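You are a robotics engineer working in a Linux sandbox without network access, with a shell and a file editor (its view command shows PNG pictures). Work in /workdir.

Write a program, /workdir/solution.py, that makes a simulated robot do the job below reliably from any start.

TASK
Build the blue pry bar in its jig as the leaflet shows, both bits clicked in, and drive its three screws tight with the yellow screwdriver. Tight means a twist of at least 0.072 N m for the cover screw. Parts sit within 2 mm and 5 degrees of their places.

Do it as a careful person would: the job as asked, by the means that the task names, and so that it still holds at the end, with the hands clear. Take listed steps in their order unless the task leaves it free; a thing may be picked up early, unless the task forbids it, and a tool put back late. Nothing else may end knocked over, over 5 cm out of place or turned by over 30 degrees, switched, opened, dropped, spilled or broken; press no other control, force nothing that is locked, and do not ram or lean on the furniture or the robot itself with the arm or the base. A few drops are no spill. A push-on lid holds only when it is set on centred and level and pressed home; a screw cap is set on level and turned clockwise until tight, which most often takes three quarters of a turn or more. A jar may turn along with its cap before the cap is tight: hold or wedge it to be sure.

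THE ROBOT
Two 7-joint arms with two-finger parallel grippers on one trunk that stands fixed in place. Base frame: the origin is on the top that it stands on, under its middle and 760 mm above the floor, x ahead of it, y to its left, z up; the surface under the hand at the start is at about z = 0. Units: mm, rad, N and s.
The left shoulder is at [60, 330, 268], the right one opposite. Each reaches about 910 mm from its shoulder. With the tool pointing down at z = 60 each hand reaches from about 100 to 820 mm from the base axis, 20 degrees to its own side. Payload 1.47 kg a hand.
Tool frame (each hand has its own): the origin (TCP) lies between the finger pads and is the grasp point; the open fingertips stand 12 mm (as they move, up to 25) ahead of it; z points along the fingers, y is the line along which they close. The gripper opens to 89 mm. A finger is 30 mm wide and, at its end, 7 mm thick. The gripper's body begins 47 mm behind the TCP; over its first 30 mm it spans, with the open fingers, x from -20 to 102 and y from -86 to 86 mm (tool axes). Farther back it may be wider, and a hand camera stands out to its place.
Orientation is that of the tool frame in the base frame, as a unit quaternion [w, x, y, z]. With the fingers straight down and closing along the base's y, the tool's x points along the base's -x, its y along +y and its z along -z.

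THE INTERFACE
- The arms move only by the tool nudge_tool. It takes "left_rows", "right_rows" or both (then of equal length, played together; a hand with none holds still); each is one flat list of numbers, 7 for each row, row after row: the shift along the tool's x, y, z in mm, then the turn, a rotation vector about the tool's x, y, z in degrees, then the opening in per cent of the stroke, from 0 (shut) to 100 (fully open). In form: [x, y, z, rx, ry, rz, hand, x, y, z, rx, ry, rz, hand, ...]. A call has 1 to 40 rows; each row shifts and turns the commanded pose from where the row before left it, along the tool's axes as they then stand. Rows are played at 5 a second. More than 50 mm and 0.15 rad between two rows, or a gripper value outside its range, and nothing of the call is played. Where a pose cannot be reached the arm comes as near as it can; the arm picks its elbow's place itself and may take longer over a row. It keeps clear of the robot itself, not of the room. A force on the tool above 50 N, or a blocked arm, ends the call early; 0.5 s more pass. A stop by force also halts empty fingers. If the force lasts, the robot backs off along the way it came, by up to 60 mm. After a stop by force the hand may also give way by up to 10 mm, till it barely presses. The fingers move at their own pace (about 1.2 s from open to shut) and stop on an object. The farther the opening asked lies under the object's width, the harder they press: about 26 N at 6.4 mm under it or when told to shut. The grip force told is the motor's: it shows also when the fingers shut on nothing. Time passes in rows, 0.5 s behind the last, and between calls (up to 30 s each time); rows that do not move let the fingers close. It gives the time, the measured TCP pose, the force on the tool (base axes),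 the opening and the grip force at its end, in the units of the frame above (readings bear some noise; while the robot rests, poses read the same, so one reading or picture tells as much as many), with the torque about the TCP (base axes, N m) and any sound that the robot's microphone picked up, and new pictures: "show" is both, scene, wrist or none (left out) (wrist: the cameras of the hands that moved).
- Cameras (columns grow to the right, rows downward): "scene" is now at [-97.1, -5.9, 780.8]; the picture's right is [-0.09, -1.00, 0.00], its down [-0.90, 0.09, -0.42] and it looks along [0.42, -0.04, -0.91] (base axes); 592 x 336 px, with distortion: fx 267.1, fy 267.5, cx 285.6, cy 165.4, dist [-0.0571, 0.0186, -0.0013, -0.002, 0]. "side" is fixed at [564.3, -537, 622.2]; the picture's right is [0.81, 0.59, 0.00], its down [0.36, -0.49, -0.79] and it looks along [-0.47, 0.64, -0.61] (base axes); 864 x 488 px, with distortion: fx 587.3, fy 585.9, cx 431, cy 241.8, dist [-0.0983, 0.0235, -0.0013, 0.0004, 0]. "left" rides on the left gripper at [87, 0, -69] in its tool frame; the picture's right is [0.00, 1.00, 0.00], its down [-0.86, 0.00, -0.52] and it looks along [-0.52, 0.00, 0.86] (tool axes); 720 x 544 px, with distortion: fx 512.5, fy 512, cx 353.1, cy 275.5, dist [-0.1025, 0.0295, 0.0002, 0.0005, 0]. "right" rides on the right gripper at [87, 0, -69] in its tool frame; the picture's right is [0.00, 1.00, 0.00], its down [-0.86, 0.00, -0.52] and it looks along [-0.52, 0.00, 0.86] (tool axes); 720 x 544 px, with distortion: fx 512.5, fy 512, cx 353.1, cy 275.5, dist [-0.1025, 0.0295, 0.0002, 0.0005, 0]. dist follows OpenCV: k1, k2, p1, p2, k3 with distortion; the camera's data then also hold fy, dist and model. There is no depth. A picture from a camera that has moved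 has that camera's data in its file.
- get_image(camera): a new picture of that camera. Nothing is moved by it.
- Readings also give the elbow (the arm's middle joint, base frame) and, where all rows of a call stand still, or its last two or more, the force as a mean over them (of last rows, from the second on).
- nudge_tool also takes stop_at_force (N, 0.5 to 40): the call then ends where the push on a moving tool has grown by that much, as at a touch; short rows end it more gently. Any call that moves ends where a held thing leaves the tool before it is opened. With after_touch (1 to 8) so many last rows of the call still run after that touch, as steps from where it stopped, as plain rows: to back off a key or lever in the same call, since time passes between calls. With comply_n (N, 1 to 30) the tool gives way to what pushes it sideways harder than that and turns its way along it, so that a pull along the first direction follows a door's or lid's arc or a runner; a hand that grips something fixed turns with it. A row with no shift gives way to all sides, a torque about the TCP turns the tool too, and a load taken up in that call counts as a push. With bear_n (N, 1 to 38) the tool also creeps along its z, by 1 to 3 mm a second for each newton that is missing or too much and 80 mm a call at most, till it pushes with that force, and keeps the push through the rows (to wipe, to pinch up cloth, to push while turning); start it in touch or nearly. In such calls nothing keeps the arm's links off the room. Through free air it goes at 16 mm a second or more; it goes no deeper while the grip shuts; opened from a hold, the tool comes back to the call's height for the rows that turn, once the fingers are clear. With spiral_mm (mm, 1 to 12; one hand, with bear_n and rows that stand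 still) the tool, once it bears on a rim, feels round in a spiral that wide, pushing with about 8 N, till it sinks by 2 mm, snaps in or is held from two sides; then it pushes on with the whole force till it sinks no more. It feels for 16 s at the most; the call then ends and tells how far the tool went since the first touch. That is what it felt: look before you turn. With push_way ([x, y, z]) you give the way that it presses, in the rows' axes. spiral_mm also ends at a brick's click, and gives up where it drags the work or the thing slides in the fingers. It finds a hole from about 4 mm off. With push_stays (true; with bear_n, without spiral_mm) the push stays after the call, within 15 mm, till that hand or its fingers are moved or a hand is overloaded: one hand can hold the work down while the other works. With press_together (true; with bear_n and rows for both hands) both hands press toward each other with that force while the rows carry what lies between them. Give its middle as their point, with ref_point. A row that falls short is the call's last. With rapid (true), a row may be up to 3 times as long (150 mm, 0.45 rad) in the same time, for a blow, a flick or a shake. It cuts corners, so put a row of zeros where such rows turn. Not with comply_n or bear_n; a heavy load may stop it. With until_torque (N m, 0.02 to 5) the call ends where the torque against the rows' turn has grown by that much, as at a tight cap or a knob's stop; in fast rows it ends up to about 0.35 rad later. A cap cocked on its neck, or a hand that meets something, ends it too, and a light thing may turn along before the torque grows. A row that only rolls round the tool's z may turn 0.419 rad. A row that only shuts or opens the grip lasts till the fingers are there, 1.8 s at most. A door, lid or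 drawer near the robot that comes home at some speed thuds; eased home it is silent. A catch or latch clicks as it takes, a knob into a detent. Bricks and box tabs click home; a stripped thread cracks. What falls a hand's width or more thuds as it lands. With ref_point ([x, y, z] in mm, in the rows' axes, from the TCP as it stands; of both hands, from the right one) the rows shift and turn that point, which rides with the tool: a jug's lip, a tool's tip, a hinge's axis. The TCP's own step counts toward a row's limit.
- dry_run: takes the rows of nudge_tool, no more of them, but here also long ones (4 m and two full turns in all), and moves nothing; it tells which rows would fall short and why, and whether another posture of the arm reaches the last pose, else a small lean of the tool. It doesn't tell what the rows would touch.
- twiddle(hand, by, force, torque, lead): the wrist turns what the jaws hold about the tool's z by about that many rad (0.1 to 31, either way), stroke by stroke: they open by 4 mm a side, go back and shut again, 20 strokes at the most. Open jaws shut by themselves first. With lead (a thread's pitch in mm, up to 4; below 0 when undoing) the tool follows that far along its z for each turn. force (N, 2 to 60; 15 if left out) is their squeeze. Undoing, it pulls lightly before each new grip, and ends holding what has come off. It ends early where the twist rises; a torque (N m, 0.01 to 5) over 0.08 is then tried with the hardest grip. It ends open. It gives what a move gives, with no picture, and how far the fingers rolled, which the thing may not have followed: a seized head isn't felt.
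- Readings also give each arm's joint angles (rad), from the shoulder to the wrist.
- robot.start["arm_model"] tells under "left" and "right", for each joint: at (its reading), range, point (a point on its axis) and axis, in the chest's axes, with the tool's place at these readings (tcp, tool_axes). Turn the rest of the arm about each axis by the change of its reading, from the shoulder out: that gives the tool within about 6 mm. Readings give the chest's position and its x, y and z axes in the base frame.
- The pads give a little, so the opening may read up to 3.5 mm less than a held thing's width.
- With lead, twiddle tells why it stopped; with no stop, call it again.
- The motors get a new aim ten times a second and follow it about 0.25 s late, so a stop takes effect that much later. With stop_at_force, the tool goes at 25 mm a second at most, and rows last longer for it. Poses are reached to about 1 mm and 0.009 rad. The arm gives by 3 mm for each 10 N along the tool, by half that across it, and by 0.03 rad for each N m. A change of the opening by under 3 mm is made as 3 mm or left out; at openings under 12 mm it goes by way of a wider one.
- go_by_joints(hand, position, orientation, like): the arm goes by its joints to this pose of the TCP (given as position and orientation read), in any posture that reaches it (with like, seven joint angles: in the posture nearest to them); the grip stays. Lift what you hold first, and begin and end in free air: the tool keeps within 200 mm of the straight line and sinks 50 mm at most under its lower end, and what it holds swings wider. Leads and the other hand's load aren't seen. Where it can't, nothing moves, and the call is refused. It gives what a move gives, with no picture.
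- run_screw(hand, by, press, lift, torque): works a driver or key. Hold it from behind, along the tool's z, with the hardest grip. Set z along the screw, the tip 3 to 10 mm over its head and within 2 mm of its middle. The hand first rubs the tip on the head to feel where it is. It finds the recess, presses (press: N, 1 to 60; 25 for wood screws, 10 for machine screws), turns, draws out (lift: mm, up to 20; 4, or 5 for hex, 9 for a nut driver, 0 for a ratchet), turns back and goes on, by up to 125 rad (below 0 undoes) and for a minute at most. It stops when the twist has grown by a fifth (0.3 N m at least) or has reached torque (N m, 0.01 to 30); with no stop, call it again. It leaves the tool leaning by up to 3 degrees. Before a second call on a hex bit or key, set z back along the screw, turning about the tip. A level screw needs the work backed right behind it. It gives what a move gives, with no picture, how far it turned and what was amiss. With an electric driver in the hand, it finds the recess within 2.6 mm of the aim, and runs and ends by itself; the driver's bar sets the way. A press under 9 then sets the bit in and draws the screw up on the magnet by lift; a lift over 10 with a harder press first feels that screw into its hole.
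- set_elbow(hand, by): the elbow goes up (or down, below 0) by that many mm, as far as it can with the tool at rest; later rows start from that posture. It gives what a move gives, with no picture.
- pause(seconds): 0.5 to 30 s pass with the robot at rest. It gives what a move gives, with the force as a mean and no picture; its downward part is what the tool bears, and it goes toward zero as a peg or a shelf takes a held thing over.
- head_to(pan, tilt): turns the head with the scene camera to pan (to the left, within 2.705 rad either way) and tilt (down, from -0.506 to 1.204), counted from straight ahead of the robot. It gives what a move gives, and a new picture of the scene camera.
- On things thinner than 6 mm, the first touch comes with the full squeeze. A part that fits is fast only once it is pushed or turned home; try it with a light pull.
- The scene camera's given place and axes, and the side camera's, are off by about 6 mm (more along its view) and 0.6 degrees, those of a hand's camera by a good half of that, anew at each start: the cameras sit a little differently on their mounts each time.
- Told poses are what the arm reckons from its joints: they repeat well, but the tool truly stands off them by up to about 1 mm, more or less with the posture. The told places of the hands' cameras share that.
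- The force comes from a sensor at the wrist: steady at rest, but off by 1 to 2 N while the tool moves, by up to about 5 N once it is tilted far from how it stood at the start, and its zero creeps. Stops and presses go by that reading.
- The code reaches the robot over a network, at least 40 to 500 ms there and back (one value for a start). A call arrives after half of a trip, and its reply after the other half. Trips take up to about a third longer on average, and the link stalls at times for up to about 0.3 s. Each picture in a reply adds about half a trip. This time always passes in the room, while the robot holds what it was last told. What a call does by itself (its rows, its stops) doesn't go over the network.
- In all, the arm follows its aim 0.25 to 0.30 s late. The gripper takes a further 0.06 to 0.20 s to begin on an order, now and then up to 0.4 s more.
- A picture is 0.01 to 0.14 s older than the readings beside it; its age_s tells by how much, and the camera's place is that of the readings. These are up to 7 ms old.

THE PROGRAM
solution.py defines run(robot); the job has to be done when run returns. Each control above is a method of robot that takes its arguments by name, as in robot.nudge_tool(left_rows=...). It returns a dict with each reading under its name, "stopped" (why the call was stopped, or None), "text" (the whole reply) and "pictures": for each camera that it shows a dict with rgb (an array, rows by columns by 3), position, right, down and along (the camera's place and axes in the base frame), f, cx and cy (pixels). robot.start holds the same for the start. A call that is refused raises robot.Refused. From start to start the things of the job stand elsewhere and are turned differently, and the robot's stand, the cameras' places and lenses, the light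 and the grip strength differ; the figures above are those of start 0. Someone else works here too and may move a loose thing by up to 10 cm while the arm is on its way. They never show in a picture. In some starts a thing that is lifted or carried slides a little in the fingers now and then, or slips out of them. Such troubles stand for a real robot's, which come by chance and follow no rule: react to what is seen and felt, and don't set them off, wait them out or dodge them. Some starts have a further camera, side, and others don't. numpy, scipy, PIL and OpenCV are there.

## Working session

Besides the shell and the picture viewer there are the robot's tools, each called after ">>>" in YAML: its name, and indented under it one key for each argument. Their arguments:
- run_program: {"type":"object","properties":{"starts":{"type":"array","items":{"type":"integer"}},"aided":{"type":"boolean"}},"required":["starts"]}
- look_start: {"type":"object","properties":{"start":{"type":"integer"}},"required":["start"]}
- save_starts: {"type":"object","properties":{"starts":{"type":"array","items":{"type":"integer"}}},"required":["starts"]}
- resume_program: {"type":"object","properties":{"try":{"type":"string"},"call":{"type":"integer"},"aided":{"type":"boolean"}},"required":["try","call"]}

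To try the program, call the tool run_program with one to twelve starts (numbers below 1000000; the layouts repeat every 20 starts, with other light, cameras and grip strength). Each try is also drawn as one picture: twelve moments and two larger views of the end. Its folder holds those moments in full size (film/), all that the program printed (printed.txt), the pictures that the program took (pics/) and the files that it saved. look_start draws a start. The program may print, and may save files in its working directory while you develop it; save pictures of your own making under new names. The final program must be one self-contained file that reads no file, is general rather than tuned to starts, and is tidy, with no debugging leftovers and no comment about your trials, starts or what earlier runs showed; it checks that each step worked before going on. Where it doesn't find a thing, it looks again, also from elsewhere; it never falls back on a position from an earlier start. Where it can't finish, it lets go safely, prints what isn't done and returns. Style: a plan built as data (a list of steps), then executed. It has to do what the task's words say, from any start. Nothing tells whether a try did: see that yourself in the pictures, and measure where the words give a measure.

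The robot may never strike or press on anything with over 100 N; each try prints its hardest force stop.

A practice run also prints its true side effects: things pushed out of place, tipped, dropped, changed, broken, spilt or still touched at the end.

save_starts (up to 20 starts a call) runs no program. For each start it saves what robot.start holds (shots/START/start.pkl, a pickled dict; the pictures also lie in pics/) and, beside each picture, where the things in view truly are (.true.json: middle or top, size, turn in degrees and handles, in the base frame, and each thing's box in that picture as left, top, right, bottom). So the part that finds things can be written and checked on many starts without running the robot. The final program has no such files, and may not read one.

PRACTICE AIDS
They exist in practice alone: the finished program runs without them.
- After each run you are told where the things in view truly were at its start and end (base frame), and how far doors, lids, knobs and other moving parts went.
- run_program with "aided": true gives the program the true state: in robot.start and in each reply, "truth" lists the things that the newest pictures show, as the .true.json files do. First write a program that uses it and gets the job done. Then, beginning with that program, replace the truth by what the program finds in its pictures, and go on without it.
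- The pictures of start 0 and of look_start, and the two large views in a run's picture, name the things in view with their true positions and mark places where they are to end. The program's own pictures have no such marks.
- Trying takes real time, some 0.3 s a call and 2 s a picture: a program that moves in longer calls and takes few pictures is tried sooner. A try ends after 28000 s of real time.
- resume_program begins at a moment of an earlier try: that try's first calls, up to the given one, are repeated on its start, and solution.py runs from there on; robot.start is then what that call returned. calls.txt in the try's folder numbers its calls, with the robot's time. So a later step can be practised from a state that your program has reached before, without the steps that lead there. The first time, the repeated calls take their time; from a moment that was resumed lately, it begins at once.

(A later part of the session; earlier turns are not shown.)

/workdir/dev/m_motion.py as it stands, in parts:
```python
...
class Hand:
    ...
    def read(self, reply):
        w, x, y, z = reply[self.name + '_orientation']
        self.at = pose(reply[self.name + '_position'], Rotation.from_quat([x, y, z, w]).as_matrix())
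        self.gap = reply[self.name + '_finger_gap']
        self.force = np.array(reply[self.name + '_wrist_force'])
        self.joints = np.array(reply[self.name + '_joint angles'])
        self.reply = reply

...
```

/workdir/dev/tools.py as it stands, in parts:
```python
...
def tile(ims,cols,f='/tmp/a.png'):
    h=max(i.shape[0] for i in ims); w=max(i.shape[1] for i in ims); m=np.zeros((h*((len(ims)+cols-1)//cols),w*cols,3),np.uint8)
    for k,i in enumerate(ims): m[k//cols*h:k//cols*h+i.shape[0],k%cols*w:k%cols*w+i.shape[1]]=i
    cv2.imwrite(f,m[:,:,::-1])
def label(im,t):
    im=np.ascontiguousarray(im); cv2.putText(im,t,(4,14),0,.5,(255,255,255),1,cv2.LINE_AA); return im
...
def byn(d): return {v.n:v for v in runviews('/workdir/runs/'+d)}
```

>>> run_program:
  starts: [1,3,5,6]
  aided: true

```text
start 1: the program ran to its end; ended at 527 s after 171 calls; force stops 1, the hardest at 50 N; side effects: none; picture: runs/030_start1/film.png
truly, at the start (base frame, mm): pry bar jig middle [235.0, -200.0, 15.0], turned -90.0 degrees; pry bar back plate middle [333.0, 129.0, 27.0], turned 99.0 degrees; pry bar core middle [287.0, 69.0, 19.0], turned -90.0 degrees; pry bar cover plate middle [329.0, 75.0, 17.0], turned -90.0 degrees; pocket clip middle [203.0, 144.0, 19.0], turned -90.0 degrees; red banded bit middle [203.0, 90.0, 19.0], turned -90.0 degrees; green banded bit middle [203.0, 59.0, 19.0], turned -90.0 degrees; cover screw middle [203.0, 26.0, 18.0], turned -90.0 degrees; cover screw middle [203.0, -2.0, 18.0], turned -90.0 degrees; cover screw middle [202.0, -30.0, 18.0], turned -90.0 degrees; pry bar leaflet middle [475.0, -100.0, 133.0], turned -90.0 degrees; cross screwdriver middle [337.0, -257.0, 15.0], turned -86.0 degrees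; threadlocker cap middle [585.0, -430.0, 67.0], turned -80.0 degrees; threadlocker stick middle [585.0, -430.0, 34.0], turned -80.0 degrees; size eight star bit middle [472.0, -482.0, 23.0], turned 0.0 degrees; wristwatch middle [610.0, -240.0, 5.0], turned -93.0 degrees
truly, at the end (base frame, mm): pry bar jig middle [235.0, -200.0, 15.0], turned -90.0 degrees; pry bar back plate middle [305.0, 48.0, 29.0], turned 136.0 degrees; pry bar core middle [280.0, 49.0, 19.0], turned -87.0 degrees; pry bar cover plate middle [322.0, 57.0, 17.0], turned -87.0 degrees; pocket clip middle [211.0, 119.0, 11.0], turned -88.0 degrees; red banded bit middle [267.0, 53.0, 11.0], turned -102.0 degrees; green banded bit middle [202.0, 20.0, 11.0], turned -117.0 degrees; cover screw middle [186.0, -80.0, 4.0], turned -18.0 degrees; cover screw middle [213.0, -96.0, 19.0], turned 20.0 degrees; cover screw middle [206.0, -68.0, 16.0], turned -82.0 degrees; pry bar leaflet middle [475.0, -100.0, 133.0], turned -90.0 degrees; cross screwdriver middle [337.0, -257.0, 15.0], turned -86.0 degrees; parts board middle [258.0, 48.0, 11.0], turned -87.0 degrees; cross screwdriver middle [304.0, -485.0, 11.0], turned 3.0 degrees
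truly, parts that move: calliper slide slides from 0 (shut) to 100 (open) mm: -0 at the start, -0 to -0 on the way, -0 at the end; kitchen scale tare button slides from 0 (shut) to 2 (open) mm: -0 at the start, -0 to -0 on the way, -0 at the end
The pry bar is built.

start 3: the program ran to its end; ended at 367 s after 138 calls; force stops 0; side effects: none; picture: runs/030_start3/film.png
truly, at the start (base frame, mm): pry bar jig middle [195.0, -146.0, 15.0], turned -87.0 degrees; pry bar back plate middle [242.0, 185.0, 24.0], turned -94.0 degrees; pry bar core middle [284.0, 177.0, 19.0], turned -94.0 degrees; pry bar cover plate middle [326.0, 180.0, 17.0], turned -94.0 degrees; pocket clip middle [205.0, 257.0, 19.0], turned -94.0 degrees; red banded bit middle [201.0, 203.0, 19.0], turned -94.0 degrees; green banded bit middle [199.0, 172.0, 19.0], turned -94.0 degrees; cover screw middle [194.0, 33.0, 8.0], turned -161.0 degrees; cover screw middle [195.0, 111.0, 18.0], turned -94.0 degrees; cover screw middle [193.0, 83.0, 18.0], turned -94.0 degrees; pry bar leaflet middle [475.0, 0.0, 133.0], turned -90.0 degrees; steel parts dish middle [360.0, 405.0, 21.0], turned -90.0 degrees; tip-end screw middle [437.0, 591.0, 25.0], turned -103.0 degrees; cross screwdriver middle [328.0, -163.0, 15.0], turned -83.0 degrees; bunch of keys middle [630.0, 40.0, 3.0], turned -60.0 degrees; cross bit middle [443.0, 615.0, 24.0], turned -103.0 degrees
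truly, at the end (base frame, mm): pry bar jig middle [195.0, -146.0, 15.0], turned -87.0 degrees; pry bar back plate middle [226.0, 77.0, 19.0], turned -83.0 degrees; pry bar core middle [263.0, 98.0, 17.0], turned -92.0 degrees; pry bar cover plate middle [278.0, 57.0, 14.0], turned -94.0 degrees; pocket clip middle [200.0, 204.0, 19.0], turned -96.0 degrees; red banded bit middle [192.0, 127.0, 11.0], turned -55.0 degrees; green banded bit middle [203.0, 86.0, 11.0], turned 79.0 degrees; cover screw middle [205.0, -25.0, 8.0], turned 28.0 degrees; cover screw middle [208.0, 57.0, 8.0], turned 96.0 degrees; cover screw middle [181.0, -26.0, 3.0], turned -153.0 degrees; cross screwdriver middle [328.0, -163.0, 15.0], turned -83.0 degrees; cross screwdriver middle [304.0, -385.0, 11.0], turned 3.0 degrees; pry bar leaflet middle [475.0, 0.0, 133.0], turned -90.0 degrees; flat screwdriver middle [309.0, -435.0, 11.0], turned -2.0 degrees; size eight star bit middle [472.0, -382.0, 23.0], turned 0.0 degrees; magnetic bit handle middle [294.0, -485.0, 11.0], turned 1.0 degrees
truly, parts that move: kitchen scale tare button slides from 0 (shut) to 2 (open) mm: -0 at the start, -0 to -0 on the way, -0 at the end; calliper slide slides from 0 (shut) to 100 (open) mm: -0 at the start, -0 to -0 on the way, -0 at the end
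The pry bar is built.

start 5: the program ran to its end; ended at 373 s after 148 calls; force stops 0; side effects: none; picture: runs/030_start5/film.png
truly, at the start (base frame, mm): pry bar jig middle [210.0, -197.0, 15.0], turned -84.0 degrees; pry bar back plate middle [254.0, 70.0, 24.0], turned -90.0 degrees; pry bar core middle [296.0, 65.0, 19.0], turned -90.0 degrees; pry bar cover plate middle [338.0, 71.0, 17.0], turned -90.0 degrees; pocket clip middle [212.0, 139.0, 19.0], turned -90.0 degrees; red banded bit middle [212.0, 85.0, 19.0], turned -90.0 degrees; green banded bit middle [212.0, 54.0, 19.0], turned -90.0 degrees; cover screw middle [212.0, 21.0, 18.0], turned -90.0 degrees; cover screw middle [212.0, -7.0, 18.0], turned -90.0 degrees; cover screw middle [212.0, -35.0, 18.0], turned -90.0 degrees; steel parts dish middle [360.0, 305.0, 21.0], turned -90.0 degrees; parts board middle [275.0, 65.0, 11.0], turned -90.0 degrees; pry bar leaflet middle [475.0, -100.0, 133.0], turned -90.0 degrees; wallet middle [660.0, 70.0, 9.0], turned -83.0 degrees; cross screwdriver middle [336.0, -262.0, 15.0], turned -90.0 degrees; polishing cloth middle [630.0, 331.0, 1.0], its own corners [[524.0, 431.0, 1.0], [527.0, 237.0, 1.0], [724.0, 237.0, 2.0], [722.0, 432.0, 2.0]], 100% lying open
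truly, at the end (base frame, mm): pry bar jig middle [210.0, -197.0, 15.0], turned -84.0 degrees; pry bar back plate middle [254.0, -27.0, 19.0], turned -88.0 degrees; pry bar core middle [261.0, -75.0, 13.0], turned -94.0 degrees; pry bar cover plate middle [308.0, 4.0, 15.0], turned -87.0 degrees; pocket clip middle [206.0, -16.0, 21.0], turned -91.0 degrees; red banded bit middle [222.0, -74.0, 7.0], turned -106.0 degrees; green banded bit middle [182.0, -72.0, 3.0], turned -67.0 degrees; cover screw middle [203.0, -49.0, 11.0], turned -82.0 degrees; cover screw middle [202.0, -39.0, 12.0], turned -57.0 degrees; cover screw middle [222.0, -110.0, 20.0], turned 60.0 degrees; cross screwdriver middle [336.0, -262.0, 15.0], turned -90.0 degrees; pry bar leaflet middle [475.0, -100.0, 133.0], turned -90.0 degrees; parts board middle [272.0, 51.0, 11.0], turned -88.0 degrees; cross screwdriver middle [304.0, -485.0, 11.0], turned 3.0 degrees; flat screwdriver middle [309.0, -535.0, 11.0], turned -2.0 degrees
truly, parts that move: calliper slide slides from 0 (shut) to 100 (open) mm: -0 at the start, -0 to -0 on the way, -0 at the end
The pry bar is built.

start 6: the program ran to its end; ended at 448 s after 158 calls; force stops 0; side effects: none; picture: runs/030_start6/film.png
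truly, at the start (base frame, mm): pry bar jig middle [235.0, -250.0, 15.0], turned -90.0 degrees; pry bar back plate middle [254.0, 24.0, 24.0], turned -89.0 degrees; pry bar core middle [296.0, 20.0, 19.0], turned -89.0 degrees; pry bar cover plate middle [338.0, 27.0, 17.0], turned -89.0 degrees; pocket clip middle [210.0, 92.0, 19.0], turned -89.0 degrees; red banded bit middle [212.0, 38.0, 19.0], turned -89.0 degrees; green banded bit middle [212.0, 7.0, 19.0], turned -89.0 degrees; cover screw middle [213.0, -26.0, 18.0], turned -89.0 degrees; cover screw middle [214.0, -54.0, 18.0], turned -89.0 degrees; cover screw middle [215.0, -82.0, 18.0], turned -89.0 degrees; pry bar leaflet middle [475.0, -150.0, 133.0], turned -90.0 degrees; parts board middle [275.0, 19.0, 11.0], turned -89.0 degrees; wallet middle [660.0, 20.0, 9.0], turned -83.0 degrees; cross screwdriver middle [309.0, -318.0, 15.0], turned -88.0 degrees; steel parts dish middle [360.0, 255.0, 21.0], turned -90.0 degrees; bunch of keys middle [630.0, -110.0, 3.0], turned -60.0 degrees
truly, at the end (base frame, mm): pry bar jig middle [235.0, -250.0, 15.0], turned -90.0 degrees; pry bar back plate middle [250.0, -39.0, 25.0], turned -89.0 degrees; pry bar core middle [288.0, -21.0, 19.0], turned -89.0 degrees; pry bar cover plate middle [311.0, -44.0, 18.0], turned -89.0 degrees; pocket clip middle [242.0, -57.0, 11.0], turned -56.0 degrees; red banded bit middle [213.0, -10.0, 16.0], turned -87.0 degrees; green banded bit middle [231.0, -72.0, 11.0], turned -143.0 degrees; cover screw middle [242.0, -99.0, 7.0], turned -27.0 degrees; cover screw middle [225.0, -125.0, 8.0], turned -127.0 degrees; cover screw middle [218.0, -107.0, 3.0], turned -41.0 degrees; pry bar leaflet middle [475.0, -150.0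, 133.0], turned -90.0 degrees; cross screwdriver middle [309.0, -318.0, 15.0], turned -88.0 degrees; parts board middle [275.0, 19.0, 11.0], turned -89.0 degrees
truly, parts that move: calliper slide slides from 0 (shut) to 100 (open) mm: -0 at the start, -0 to -0 on the way, -0 at the end; kitchen scale tare button slides from 0 (shut) to 2 (open) mm: -0 at the start, -0 to -0 on the way, -0 at the end
The pry bar is built.
```

```bash
cd /workdir; grep -h "DROP\|TROUBLE" runs/030_*/dbg.txt | cut -c1-220; cat dev/tools.py
```

```text
#31 DROP front screw [215.1, -109.7, 85.7] [197.0, 1.0, 18.0] yaw -76.00 tilt 0 [10.0, 26.0] [9.0, 9.0, 16.0]
#31 DROP front screw [215.1, -109.7, 85.7] [213.0, -96.0, 19.0] yaw 20.00 tilt 78 [12.0, 27.0] [9.0, 9.0, 16.0]
#31 DROP front screw [215.1, -109.7, 85.7] [200.0, -55.0, 18.0] yaw -82.00 tilt 0 [10.0, 26.0] [9.0, 9.0, 16.0]
#42 DROP middle screw [212.3, -73.7, 86.2] [186.0, -80.0, 4.0] yaw -18.00 tilt 78 [-4.0, 11.0] [9.0, 9.0, 16.0]
#42 DROP middle screw [212.3, -73.7, 86.2] [213.0, -96.0, 19.0] yaw 20.00 tilt 78 [12.0, 27.0] [9.0, 9.0, 16.0]
#42 DROP middle screw [212.3, -73.7, 86.2] [200.0, -56.0, 18.0] yaw -82.00 tilt 0 [10.0, 26.0] [9.0, 9.0, 16.0]
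#45 TROUBLE the rear screw is not where it was
#60 DROP rear screw [205.0, -67.1, 83.7] [186.0, -80.0, 4.0] yaw -18.00 tilt 78 [-4.0, 11.0] [9.0, 9.0, 16.0]
#60 DROP rear screw [205.0, -67.1, 83.7] [213.0, -96.0, 19.0] yaw 20.00 tilt 78 [12.0, 27.0] [9.0, 9.0, 16.0]
#60 DROP rear screw [205.0, -67.1, 83.7] [206.0, -68.0, 16.0] yaw -82.00 tilt 0 [8.0, 24.0] [9.0, 9.0, 16.0]
#70 DROP green bit [237.5, 2.2, 82.6] [202.0, 19.0, 11.0] yaw -117.00 tilt 0 [8.0, 14.0] [25.0, 7.0, 6.0]
#75 TROUBLE the left hand stopped short: stopped in row 2 (left hand): the force on the tool passed its limit at 50 N (the readings are from after the stop); the commanded pose is now the measured one
#84 TROUBLE the red bit is not where it was
#86 TROUBLE the clip is not where it was
#98 TROUBLE a finger met something at the clip
#116 DROP back plate [303.1, 42.8, 82.0] [305.0, 48.0, 29.0] yaw 136.00 tilt 4 [16.0, 41.0] [159.0, 22.0, 15.0]
#119 TROUBLE the core is not where it was
#136 TROUBLE the core is not where it was
#140 TROUBLE a finger met something at the cover plate
#157 TROUBLE a finger met something at the cover plate
#31 DROP front screw [194.5, -10.0, 83.9] [205.0, -25.0, 8.0] yaw 28.00 tilt 180 [0.0, 16.0] [9.0, 9.0, 16.0]
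#31 DROP front screw [194.5, -10.0, 83.9] [195.0, 111.0, 18.0] yaw -94.00 tilt 0 [10.0, 26.0] [9.0, 9.0, 16.0]
#31 DROP front screw [194.5, -10.0, 83.9] [193.0, 83.0, 18.0] yaw -94.00 tilt 0 [10.0, 26.0] [9.0, 9.0, 16.0]
#41 DROP middle screw [192.7, 45.6, 83.9] [205.0, -25.0, 8.0] yaw 28.00 tilt 180 [0.0, 16.0] [9.0, 9.0, 16.0]
#41 DROP middle screw [192.7, 45.6, 83.9] [195.0, 111.0, 18.0] yaw -94.00 tilt 0 [10.0, 26.0] [9.0, 9.0, 16.0]
#41 DROP middle screw [192.7, 45.6, 83.9] [181.0, -26.0, 3.0] yaw -153.00 tilt 78 [-4.0, 11.0] [9.0, 9.0, 16.0]
#51 DROP rear screw [192.5, 29.7, 86.6] [205.0, -25.0, 8.0] yaw 28.00 tilt 180 [0.0, 16.0] [9.0, 9.0, 16.0]
#51 DROP rear screw [192.5, 29.7, 86.6] [208.0, 57.0, 8.0] yaw 96.00 tilt 180 [0.0, 16.0] [9.0, 9.0, 16.0]
#51 DROP rear screw [192.5, 29.7, 86.6] [181.0, -26.0, 3.0] yaw -153.00 tilt 78 [-4.0, 11.0] [9.0, 9.0, 16.0]
#61 DROP green bit [198.2, 83.0, 83.3] [207.0, 80.0, 11.0] yaw 126.00 tilt 60 [6.0, 16.0] [25.0, 7.0, 6.0]
#77 DROP red bit [199.8, 119.5, 82.9] [192.0, 127.0, 11.0] yaw -55.00 tilt 180 [8.0, 14.0] [25.0, 7.0, 6.0]
#87 DROP clip [202.4, 194.2, 83.6] [200.0, 204.0, 19.0] yaw -96.00 tilt 0 [16.0, 22.0] [53.0, 12.0, 6.0]
#102 DROP back plate [224.6, 69.4, 82.0] [226.0, 77.0, 19.0] yaw -83.00 tilt 8 [0.0, 38.0] [159.0, 22.0, 15.0]
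#112 DROP core [254.1, 74.8, 82.0] [263.0, 98.0, 17.0] yaw -92.00 tilt 9 [0.0, 34.0] [186.0, 22.0, 6.0]
#122 DROP cover plate [270.9, 49.4, 83.2] [278.0, 57.0, 14.0] yaw -94.00 tilt 21 [-1.0, 30.0] [159.0, 22.0, 3.0]
#31 DROP front screw [213.8, -114.7, 85.2] [211.0, 5.0, 18.0] yaw -85.00 tilt 0 [10.0, 26.0] [9.0, 9.0, 16.0]
#31 DROP front screw [213.8, -114.7, 85.2] [212.0, -23.0, 18.0] yaw -73.00 tilt 0 [10.0, 26.0] [9.0, 9.0, 16.0]
#31 DROP front screw [213.8, -114.7, 85.2] [227.0, -105.0, 19.0] yaw 26.00 tilt 78 [12.0, 27.0] [9.0, 9.0, 16.0]
#42 DROP middle screw [211.6, -49.9, 83.9] [211.0, 5.0, 18.0] yaw -85.00 tilt 0 [10.0, 26.0] [9.0, 9.0, 16.0]
#42 DROP middle screw [211.6, -49.9, 83.9] [203.0, -40.0, 12.0] yaw -56.00 tilt 78 [4.0, 19.0] [9.0, 9.0, 16.0]
#42 DROP middle screw [211.6, -49.9, 83.9] [227.0, -105.0, 19.0] yaw 26.00 tilt 78 [12.0, 27.0] [9.0, 9.0, 16.0]
#52 DROP rear screw [207.9, -40.3, 85.7] [203.0, -49.0, 11.0] yaw -83.00 tilt 78 [4.0, 19.0] [9.0, 9.0, 16.0]
#52 DROP rear screw [207.9, -40.3, 85.7] [202.0, -39.0, 12.0] yaw -57.00 tilt 78 [4.0, 19.0] [9.0, 9.0, 16.0]
#52 DROP rear screw [207.9, -40.3, 85.7] [227.0, -105.0, 19.0] yaw 26.00 tilt 78 [12.0, 27.0] [9.0, 9.0, 16.0]
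#62 DROP green bit [211.7, -80.9, 84.1] [182.0, -72.0, 3.0] yaw -67.00 tilt 120 [-2.0, 8.0] [25.0, 7.0, 6.0]
#72 DROP red bit [209.6, -73.1, 84.6] [222.0, -73.0, 7.0] yaw -106.00 tilt 31 [-2.0, 17.0] [25.0, 7.0, 6.0]
#82 DROP clip [206.7, -28.0, 87.4] [206.0, -16.0, 21.0] yaw -92.00 tilt 25 [13.0, 30.0] [53.0, 12.0, 6.0]
#107 DROP back plate [232.9, -50.4, 82.0] [238.0, -25.0, 25.0] yaw -87.00 tilt 1 [16.0, 34.0] [159.0, 22.0, 15.0]
#117 DROP core [247.1, -81.5, 82.0] [261.0, -75.0, 13.0] yaw -94.00 tilt 6 [0.0, 26.0] [186.0, 22.0, 6.0]
#127 DROP cover plate [297.3, -13.9, 83.0] [308.0, 4.0, 15.0] yaw -87.00 tilt 30 [8.0, 22.0] [159.0, 22.0, 3.0]
#30 DROP front screw [216.5, -67.1, 83.5] [242.0, -99.0, 7.0] yaw -27.00 tilt 36 [-2.0, 17.0] [9.0, 9.0, 16.0]
#30 DROP front screw [216.5, -67.1, 83.5] [214.0, -54.0, 18.0] yaw -89.00 tilt 0 [10.0, 26.0] [9.0, 9.0, 16.0]
#30 DROP front screw [216.5, -67.1, 83.5] [215.0, -82.0, 18.0] yaw -89.00 tilt 0 [10.0, 26.0] [9.0, 9.0, 16.0]
#40 DROP middle screw [222.8, -124.6, 86.4] [242.0, -99.0, 7.0] yaw -27.00 tilt 36 [-2.0, 17.0] [9.0, 9.0, 16.0]
#40 DROP middle screw [222.8, -124.6, 86.4] [225.0, -125.0, 8.0] yaw -127.00 tilt 0 [0.0, 16.0] [9.0, 9.0, 16.0]
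#40 DROP middle screw [222.8, -124.6, 86.4] [215.0, -82.0, 18.0] yaw -89.00 tilt 0 [10.0, 26.0] [9.0, 9.0, 16.0]
#47 TROUBLE a finger met something at the rear screw
#62 DROP rear screw [219.9, -104.3, 84.6] [242.0, -99.0, 7.0] yaw -27.00 tilt 36 [-2.0, 17.0] [9.0, 9.0, 16.0]
#62 DROP rear screw [219.9, -104.3, 84.6] [225.0, -125.0, 8.0] yaw -127.00 tilt 0 [0.0, 16.0] [9.0, 9.0, 16.0]
#62 DROP rear screw [219.9, -104.3, 84.6] [218.0, -107.0, 3.0] yaw -41.00 tilt 78 [-4.0, 11.0] [9.0, 9.0, 16.0]
#72 DROP green bit [219.1, -80.6, 83.5] [224.0, -63.0, 11.0] yaw -116.00 tilt 0 [8.0, 14.0] [25.0, 7.0, 6.0]
#82 DROP red bit [216.1, -14.8, 83.1] [213.0, -10.0, 16.0] yaw -87.00 tilt 64 [6.0, 26.0] [25.0, 7.0, 6.0]
#92 DROP clip [222.6, -54.8, 86.7] [242.0, -57.0, 11.0] yaw -56.00 tilt 0 [8.0, 14.0] [53.0, 12.0, 6.0]
#117 DROP back plate [247.7, -62.4, 82.0] [250.0, -39.0, 25.0] yaw -90.00 tilt 5 [16.0, 33.0] [159.0, 22.0, 15.0]
#127 DROP core [283.4, -28.4, 82.0] [287.0, -21.0, 19.0] yaw -89.00 tilt 8 [8.0, 31.0] [186.0, 22.0, 6.0]
#137 DROP cover plate [306.8, -52.0, 83.0] [311.0, -44.0, 18.0] yaw -89.00 tilt 9 [3.0, 32.0] [159.0, 22.0, 3.0]
import pickle,glob,os,sys,json,time
D='/workdir/dev/'
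for m in ['m_head','m_shapes','m_vision','m_find','m_motion','m_job']:
    if os.path.exists(D+m+'.py'): exec(compile(open(D+m+'.py').read(),D+m+'.py','exec'))
MOUNT0=pose((87,0,-69),rot('y',-31.17)@rot('z',90))
def told(p):
    U,_,Vt=np.linalg.svd(np.array([p['right'],p['down'],p['along']]).T); return pose(p['position'],U@Vt)
def oldview(f,cam=None,gap=88.9):
    r=pickle.load(open(f,'rb')); p=list(r['pictures'].values())[0]
    v=View(p,told(p)@inv(MOUNT0),gap,MOUNT0,np.zeros(2))
    if cam is not None: v.camera=cam
    return v
def overlay(v,items,scale=2,crop=None,gamma=1):
    im=cv2.resize((255*(v.rgb/255.)**gamma).astype(np.uint8),None,fx=scale,fy=scale,interpolation=cv2.INTER_CUBIC); allu=[]
    for k,(S,T) in enumerate(items):
        P,Tn=v.edges(S,T,[o for j,o in enumerate(items) if j!=k])
        if not len(P): continue
        uv,n=v.normals(T,P,Tn); a,st=v.seek(uv,n,2)
        for u,ok in zip(uv,(abs(a)<1)&(st>7)):
            cv2.circle(im,tuple(int(x) for x in np.round(((u+.5)*scale-.5)*16)),18,(0,255,0) if ok else (255,0,255),-1,cv2.LINE_AA,4)
        allu.append(uv)
    if crop is not None and allu:
        u=np.vstack(allu)*scale; c=(u.min(0)+u.max(0))/2; w,h=crop
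        x0=int(np.clip(c[0]-w/2,0,max(0,im.shape[1]-w))); y0=int(np.clip(c[1]-h/2,0,max(0,im.shape[0]-h))); im=im[y0:y0+h,x0:x0+w]
    return im
def tile(ims,cols,f='/tmp/a.png'):
    h=max(i.shape[0] for i in ims); w=max(i.shape[1] for i in ims); m=np.zeros((h*((len(ims)+cols-1)//cols),w*cols,3),np.uint8)
    for k,i in enumerate(ims): m[k//cols*h:k//cols*h+i.shape[0],k%cols*w:k%cols*w+i.shape[1]]=i
    cv2.imwrite(f,m[:,:,::-1])
def label(im,t):
    im=np.ascontiguousarray(im); cv2.putText(im,t,(4,14),0,.5,(255,255,255),1,cv2.LINE_AA); return im
def show(T): return '[%s | %s]'%(' '.join('%.2f'%x for x in T[:3,3]),' '.join('%.2f'%x for x in Rotation.from_matrix(T[:3,:3]).as_euler('xyz',degrees=True)))
def runviews(d):
    out=[]
    for f in sorted(glob.glob(d+'/v*.pkl')):
        r=pickle.load(open(f,'rb'))
        for c,p in r['pictures'].items():
            if c not in('left','right'): continue
            p=dict(p,rgb=cv2.imdecode(p['rgb'],1))
            w,x,y,z=r[c+'_orientation']; T=pose(r[c+'_position'],Rotation.from_quat([x,y,z,w]).as_matrix())
            v=View(p,T,r[c+'_finger_gap'],r['mounts'][c],r.get('tints',{}).get(c,np.zeros(2))); v.hand=c; v.n=int(f[-7:-4]); v.told=told(p); v.reply=r; out.append(v)
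    return out
def small(im,s): return cv2.resize(im,None,fx=s,fy=s,interpolation=cv2.INTER_AREA)
RUNS=sorted(glob.glob('/workdir/runs/007_*'))+sorted(glob.glob('/workdir/runs/008_*'))
TN={'pry bar jig':('jig',0,0),'pry bar back plate':('back plate',0,0),'pry bar core':('core',13.5,0),'pry bar cover plate':('cover plate',0,0),'pocket clip':('clip',8.4,0),'red banded bit':('red bit',0,3.2),'green banded bit':('green bit',0,3.2),'cover screw':('screw',0,0)}
def truthposes(truth):
    out={}
    for t in truth:
        if t['name'] in TN:
            n,dx,dz=TN[t['name']]
            T=flat(*t['centre'][:2],t['foot_top_z'][0]+dz,t['yaw']+180*(n=='green bit'))@pose((-dx,0,0))
            if n=='screw': out.setdefault('screws',[]).append(T)
            else: out[n]=T
        elif t['name']=='cross screwdriver' and t['size'][0]>195:
            out['screwdriver']=flat(*t['centre'][:2],15.5,t['yaw'])@pose((-102,0,0))
    return out
def runtruth(d):
    tr=json.load(open(d+'/truth.json')); out=truthposes(tr)
    for f in sorted(glob.glob(d+'/v*.pkl')):
        o=truthposes(pickle.load(open(f,'rb')).get('truth') or [])
        for k,v in o.items():
            if k not in out or (k=='screws' and len(v)>len(out[k])): out[k]=v
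    return out
def calviews(d):
    M=pickle.load(open('/workdir/dev/mounts.pkl','rb')); V=runviews(d)
    for v in V: v.camera=v.tool@M[d,v.hand]; v.tint=tint_of([u for u in V if u.hand==v.hand][:2])
    return V
def scatter(sets,xr,yr,size=(700,600),grid=.5):
    im=np.full((size[1],size[0],3),255,np.uint8); f=lambda x,y:(int((x-xr[0])/(xr[1]-xr[0])*size[0]),int((yr[1]-y)/(yr[1]-yr[0])*size[1]))
    for x in np.arange(np.ceil(xr[0]/grid)*grid,xr[1],grid): cv2.line(im,f(x,yr[0]),f(x,yr[1]),(220,220,220)); cv2.putText(im,'%.1f'%x,f(x,yr[0]+.02),0,.4,(0,0,0))
    for y in np.arange(np.ceil(yr[0]/grid)*grid,yr[1],grid): cv2.line(im,f(xr[0],y),f(xr[1],y),(220,220,220)); cv2.putText(im,'%.1f'%y,f(xr[0],y),0,.4,(0,0,0))
    cols=[(255,0,0),(0,160,0),(0,0,255),(255,160,0),(160,0,200),(0,190,190),(120,70,0),(255,0,200),(0,0,0),(150,150,150),(140,220,0)]
    for k,(n,(x,y)) in enumerate(sets.items()):
        for a,b in zip(x,y): cv2.circle(im,f(a,b),1,cols[k%11],-1)
        cv2.putText(im,n,(40,16+15*k),0,.5,cols[k%11])
    return im

def overviews(V): return [v for v in V if v.tool[2,3]>300 and angle(v.tool[:3,2],-UP)>20][:4]
def dbg(*a): pass
def crop_at(v,p,half=(110,80),scale=3,items=(),gamma=1):
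    im=overlay(v,list(items),scale,None,gamma); u=(v.project(np.array(p,float))+.5)*scale
    return label(cv2.getRectSubPix(im,(half[0]*2*scale,half[1]*2*scale),(float(u[0]),float(u[1]))),'#%d'%v.n)
def byn(d): return {v.n:v for v in runviews('/workdir/runs/'+d)}
```

```bash
cd /workdir; cat > /tmp/v.py <<'E'
exec(open('dev/tools.py').read())
ims=[]
for s in (1,3,5,6):
    V=byn('030_start%d'%s)
    ov=[v for v in V.values() if v.tool[2,3]>300]
    v=ov[-2]
    ims.append(label(v.rgb.copy(),'%d #%d'%(s,v.n)))
tile(ims,2)
E
OMP_NUM_THREADS=1 timeout 200 python3 /tmp/v.py
```

```text
(no output)
```

View /tmp/a.png

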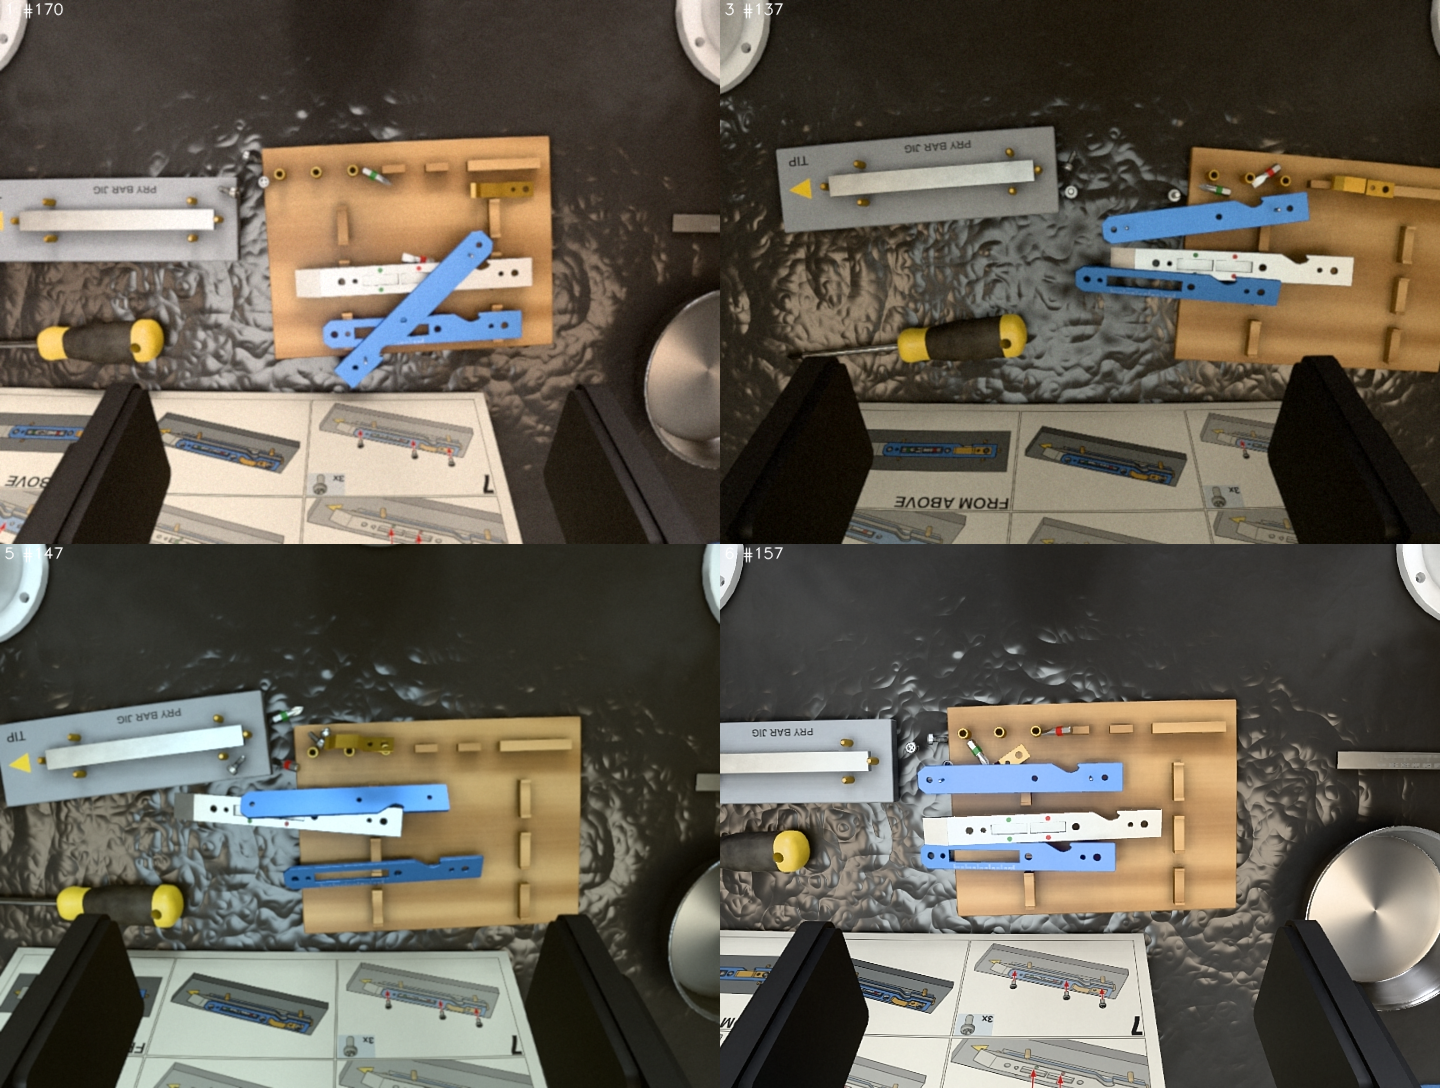

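```bash
cd /workdir; for d in runs/01[2-9]_* runs/02*; do f=$d/replies.txt; [ -f $f ] || continue; n=$(grep -c "" $f); echo "$d lines $n: $(grep -o -i "stopped in row [0-9]* ([a-z ]*): [a-z ]*\(left\|slip\)[a-z ]*" $f | tr '\n' ';' | cut -c1-400)"; done; head -c 1500 runs/029_start113/replies.txt
```

```text
runs/012_start13 lines 1264: 
runs/013_start13 lines 339: stopped in row 10 (right hand): the held thing left the tool;
runs/014_start13 lines 3366: 
runs/014_start33 lines 3362: 
runs/014_start7 lines 1677: stopped in row 3 (left hand): the held thing left the tool;
runs/015_start13 lines 766: 
runs/016_start13 lines 3103: 
runs/017_start0 lines 3526: stopped in row 5 (right hand): the held thing left the tool;
runs/017_start13 lines 4726: stopped in row 5 (right hand): the held thing left the tool;
runs/018_start0 lines 500: 
runs/019_start4 lines 421: 
runs/020_start13 lines 873: 
runs/021_start13 lines 141: 
runs/022_start13 lines 576: 
runs/023_start13 lines 282: 
runs/024_start13 lines 142: 
runs/025_start40 lines 3670: 
runs/025_start42 lines 1046: 
runs/025_start44 lines 1628: 
runs/025_start53 lines 2607: stopped in row 4 (right hand): the held thing left the tool;
runs/026_start42 lines 310: 
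runs/027_start41 lines 1237: 
runs/027_start62 lines 1046: 
runs/027_start64 lines 1628: 
runs/027_start73 lines 4136: stopped in row 3 (right hand): the held thing left the tool;stopped in row 2 (right hand): the held thing left the tool;stopped in row 2 (right hand): the held thing left the tool;stopped in row 2 (right hand): the held thing left the tool;stopped in row 2 (right hand): the held thing left the tool;stopped in row 2 (right hand): the held thing left the tool;stopped in row 2 (right hand): the held 
runs/028_start61 lines 8077: stopped in row 2 (right hand): the held thing left the tool;
runs/028_start82 lines 5209: 
runs/028_start84 lines 4990: 
runs/028_start93 lines 6812: stopped in row 4 (right hand): the held thing left the tool;stopped in row 4 (right hand): the held thing left the tool;
runs/029_start101 lines 8195: 
runs/029_start104 lines 1354: 
runs/029_start110 lines 1310: 
runs/029_start113 lines 7962: 
#1 nudge_tool {'right_rows': '4 rows, last [0.0, 0.0, 0.0, 0.0, 0.0, 0.0, 100.0]'}
time_s: 1.4
left_position: [408.3, 218.7, 328.9]
left_orientation: [0.002, -0.002, 1.0, 0.002]
left_wrist_force: [0.1, 0.0, -0.1]
left_wrist_torque: [0.0, 0.01, 0.0]
left_finger_gap: 88.8
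left_grip_force: 0.1
left_joint angles: [0.646, -0.403, -0.269, 2.131, -0.112, 1.4, -2.723]
left_elbow: [14.1, 381.9, 557.0]
right_position: [434.8, -156.7, 330.1]
right_orientation: [0.0, 0.0, 1.0, 0.0]
right_wrist_force: [0.1, 0.0, -0.2]
right_wrist_torque: [0.0, 0.01, 0.0]
right_finger_gap: 88.8
right_grip_force: 0.1
right_joint angles: [1.445, -0.368, -0.843, 1.976, -0.276, 1.422, -2.464]
right_elbow: [89.8, -406.9, 554.1]
right joints allow a turn about the tool's z of: [5.76, -1.396]
chest position: [-0.0, 0.1, 268.1]
chest axes: [[1.0, 0.0, 0.0], [0.0, 1.0, 0.0], [0.0, 0.0, 1.0]]
head pan, tilt: [0.126, 1.044]
#2 go_by_joints {'hand': 'right', 'position': [289.8097038856279, -100.19029611437205, 390.0], 'orientation': [0.0, 0.9238795325112867, 0.3826834323650898, 0.0], 'like': [0.7853981633974484, -0.4896770003382988, 0.0, 2.036862713905937, 0.0, 1.5944069400221546, -0.0]}
time_s: 5.0
left_position: [408.3, 218.7, 328.9]
left_orientation: [0.002, -0.002, 1.0, 0.002]
left_wrist_force: [0.2, 0.0, -0.1]
left_wrist_torque: [0.0, 0.02, 0.0]
left_finger_gap: 88.8
left_grip_force: 0.1
left_joint angles: [0.646, -0.403, -0.271, 2.131, -0.112, 1.4, -2.723]
left_elbow: [14.1, 381.9, 557.0]
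right_position: [289.4,
```

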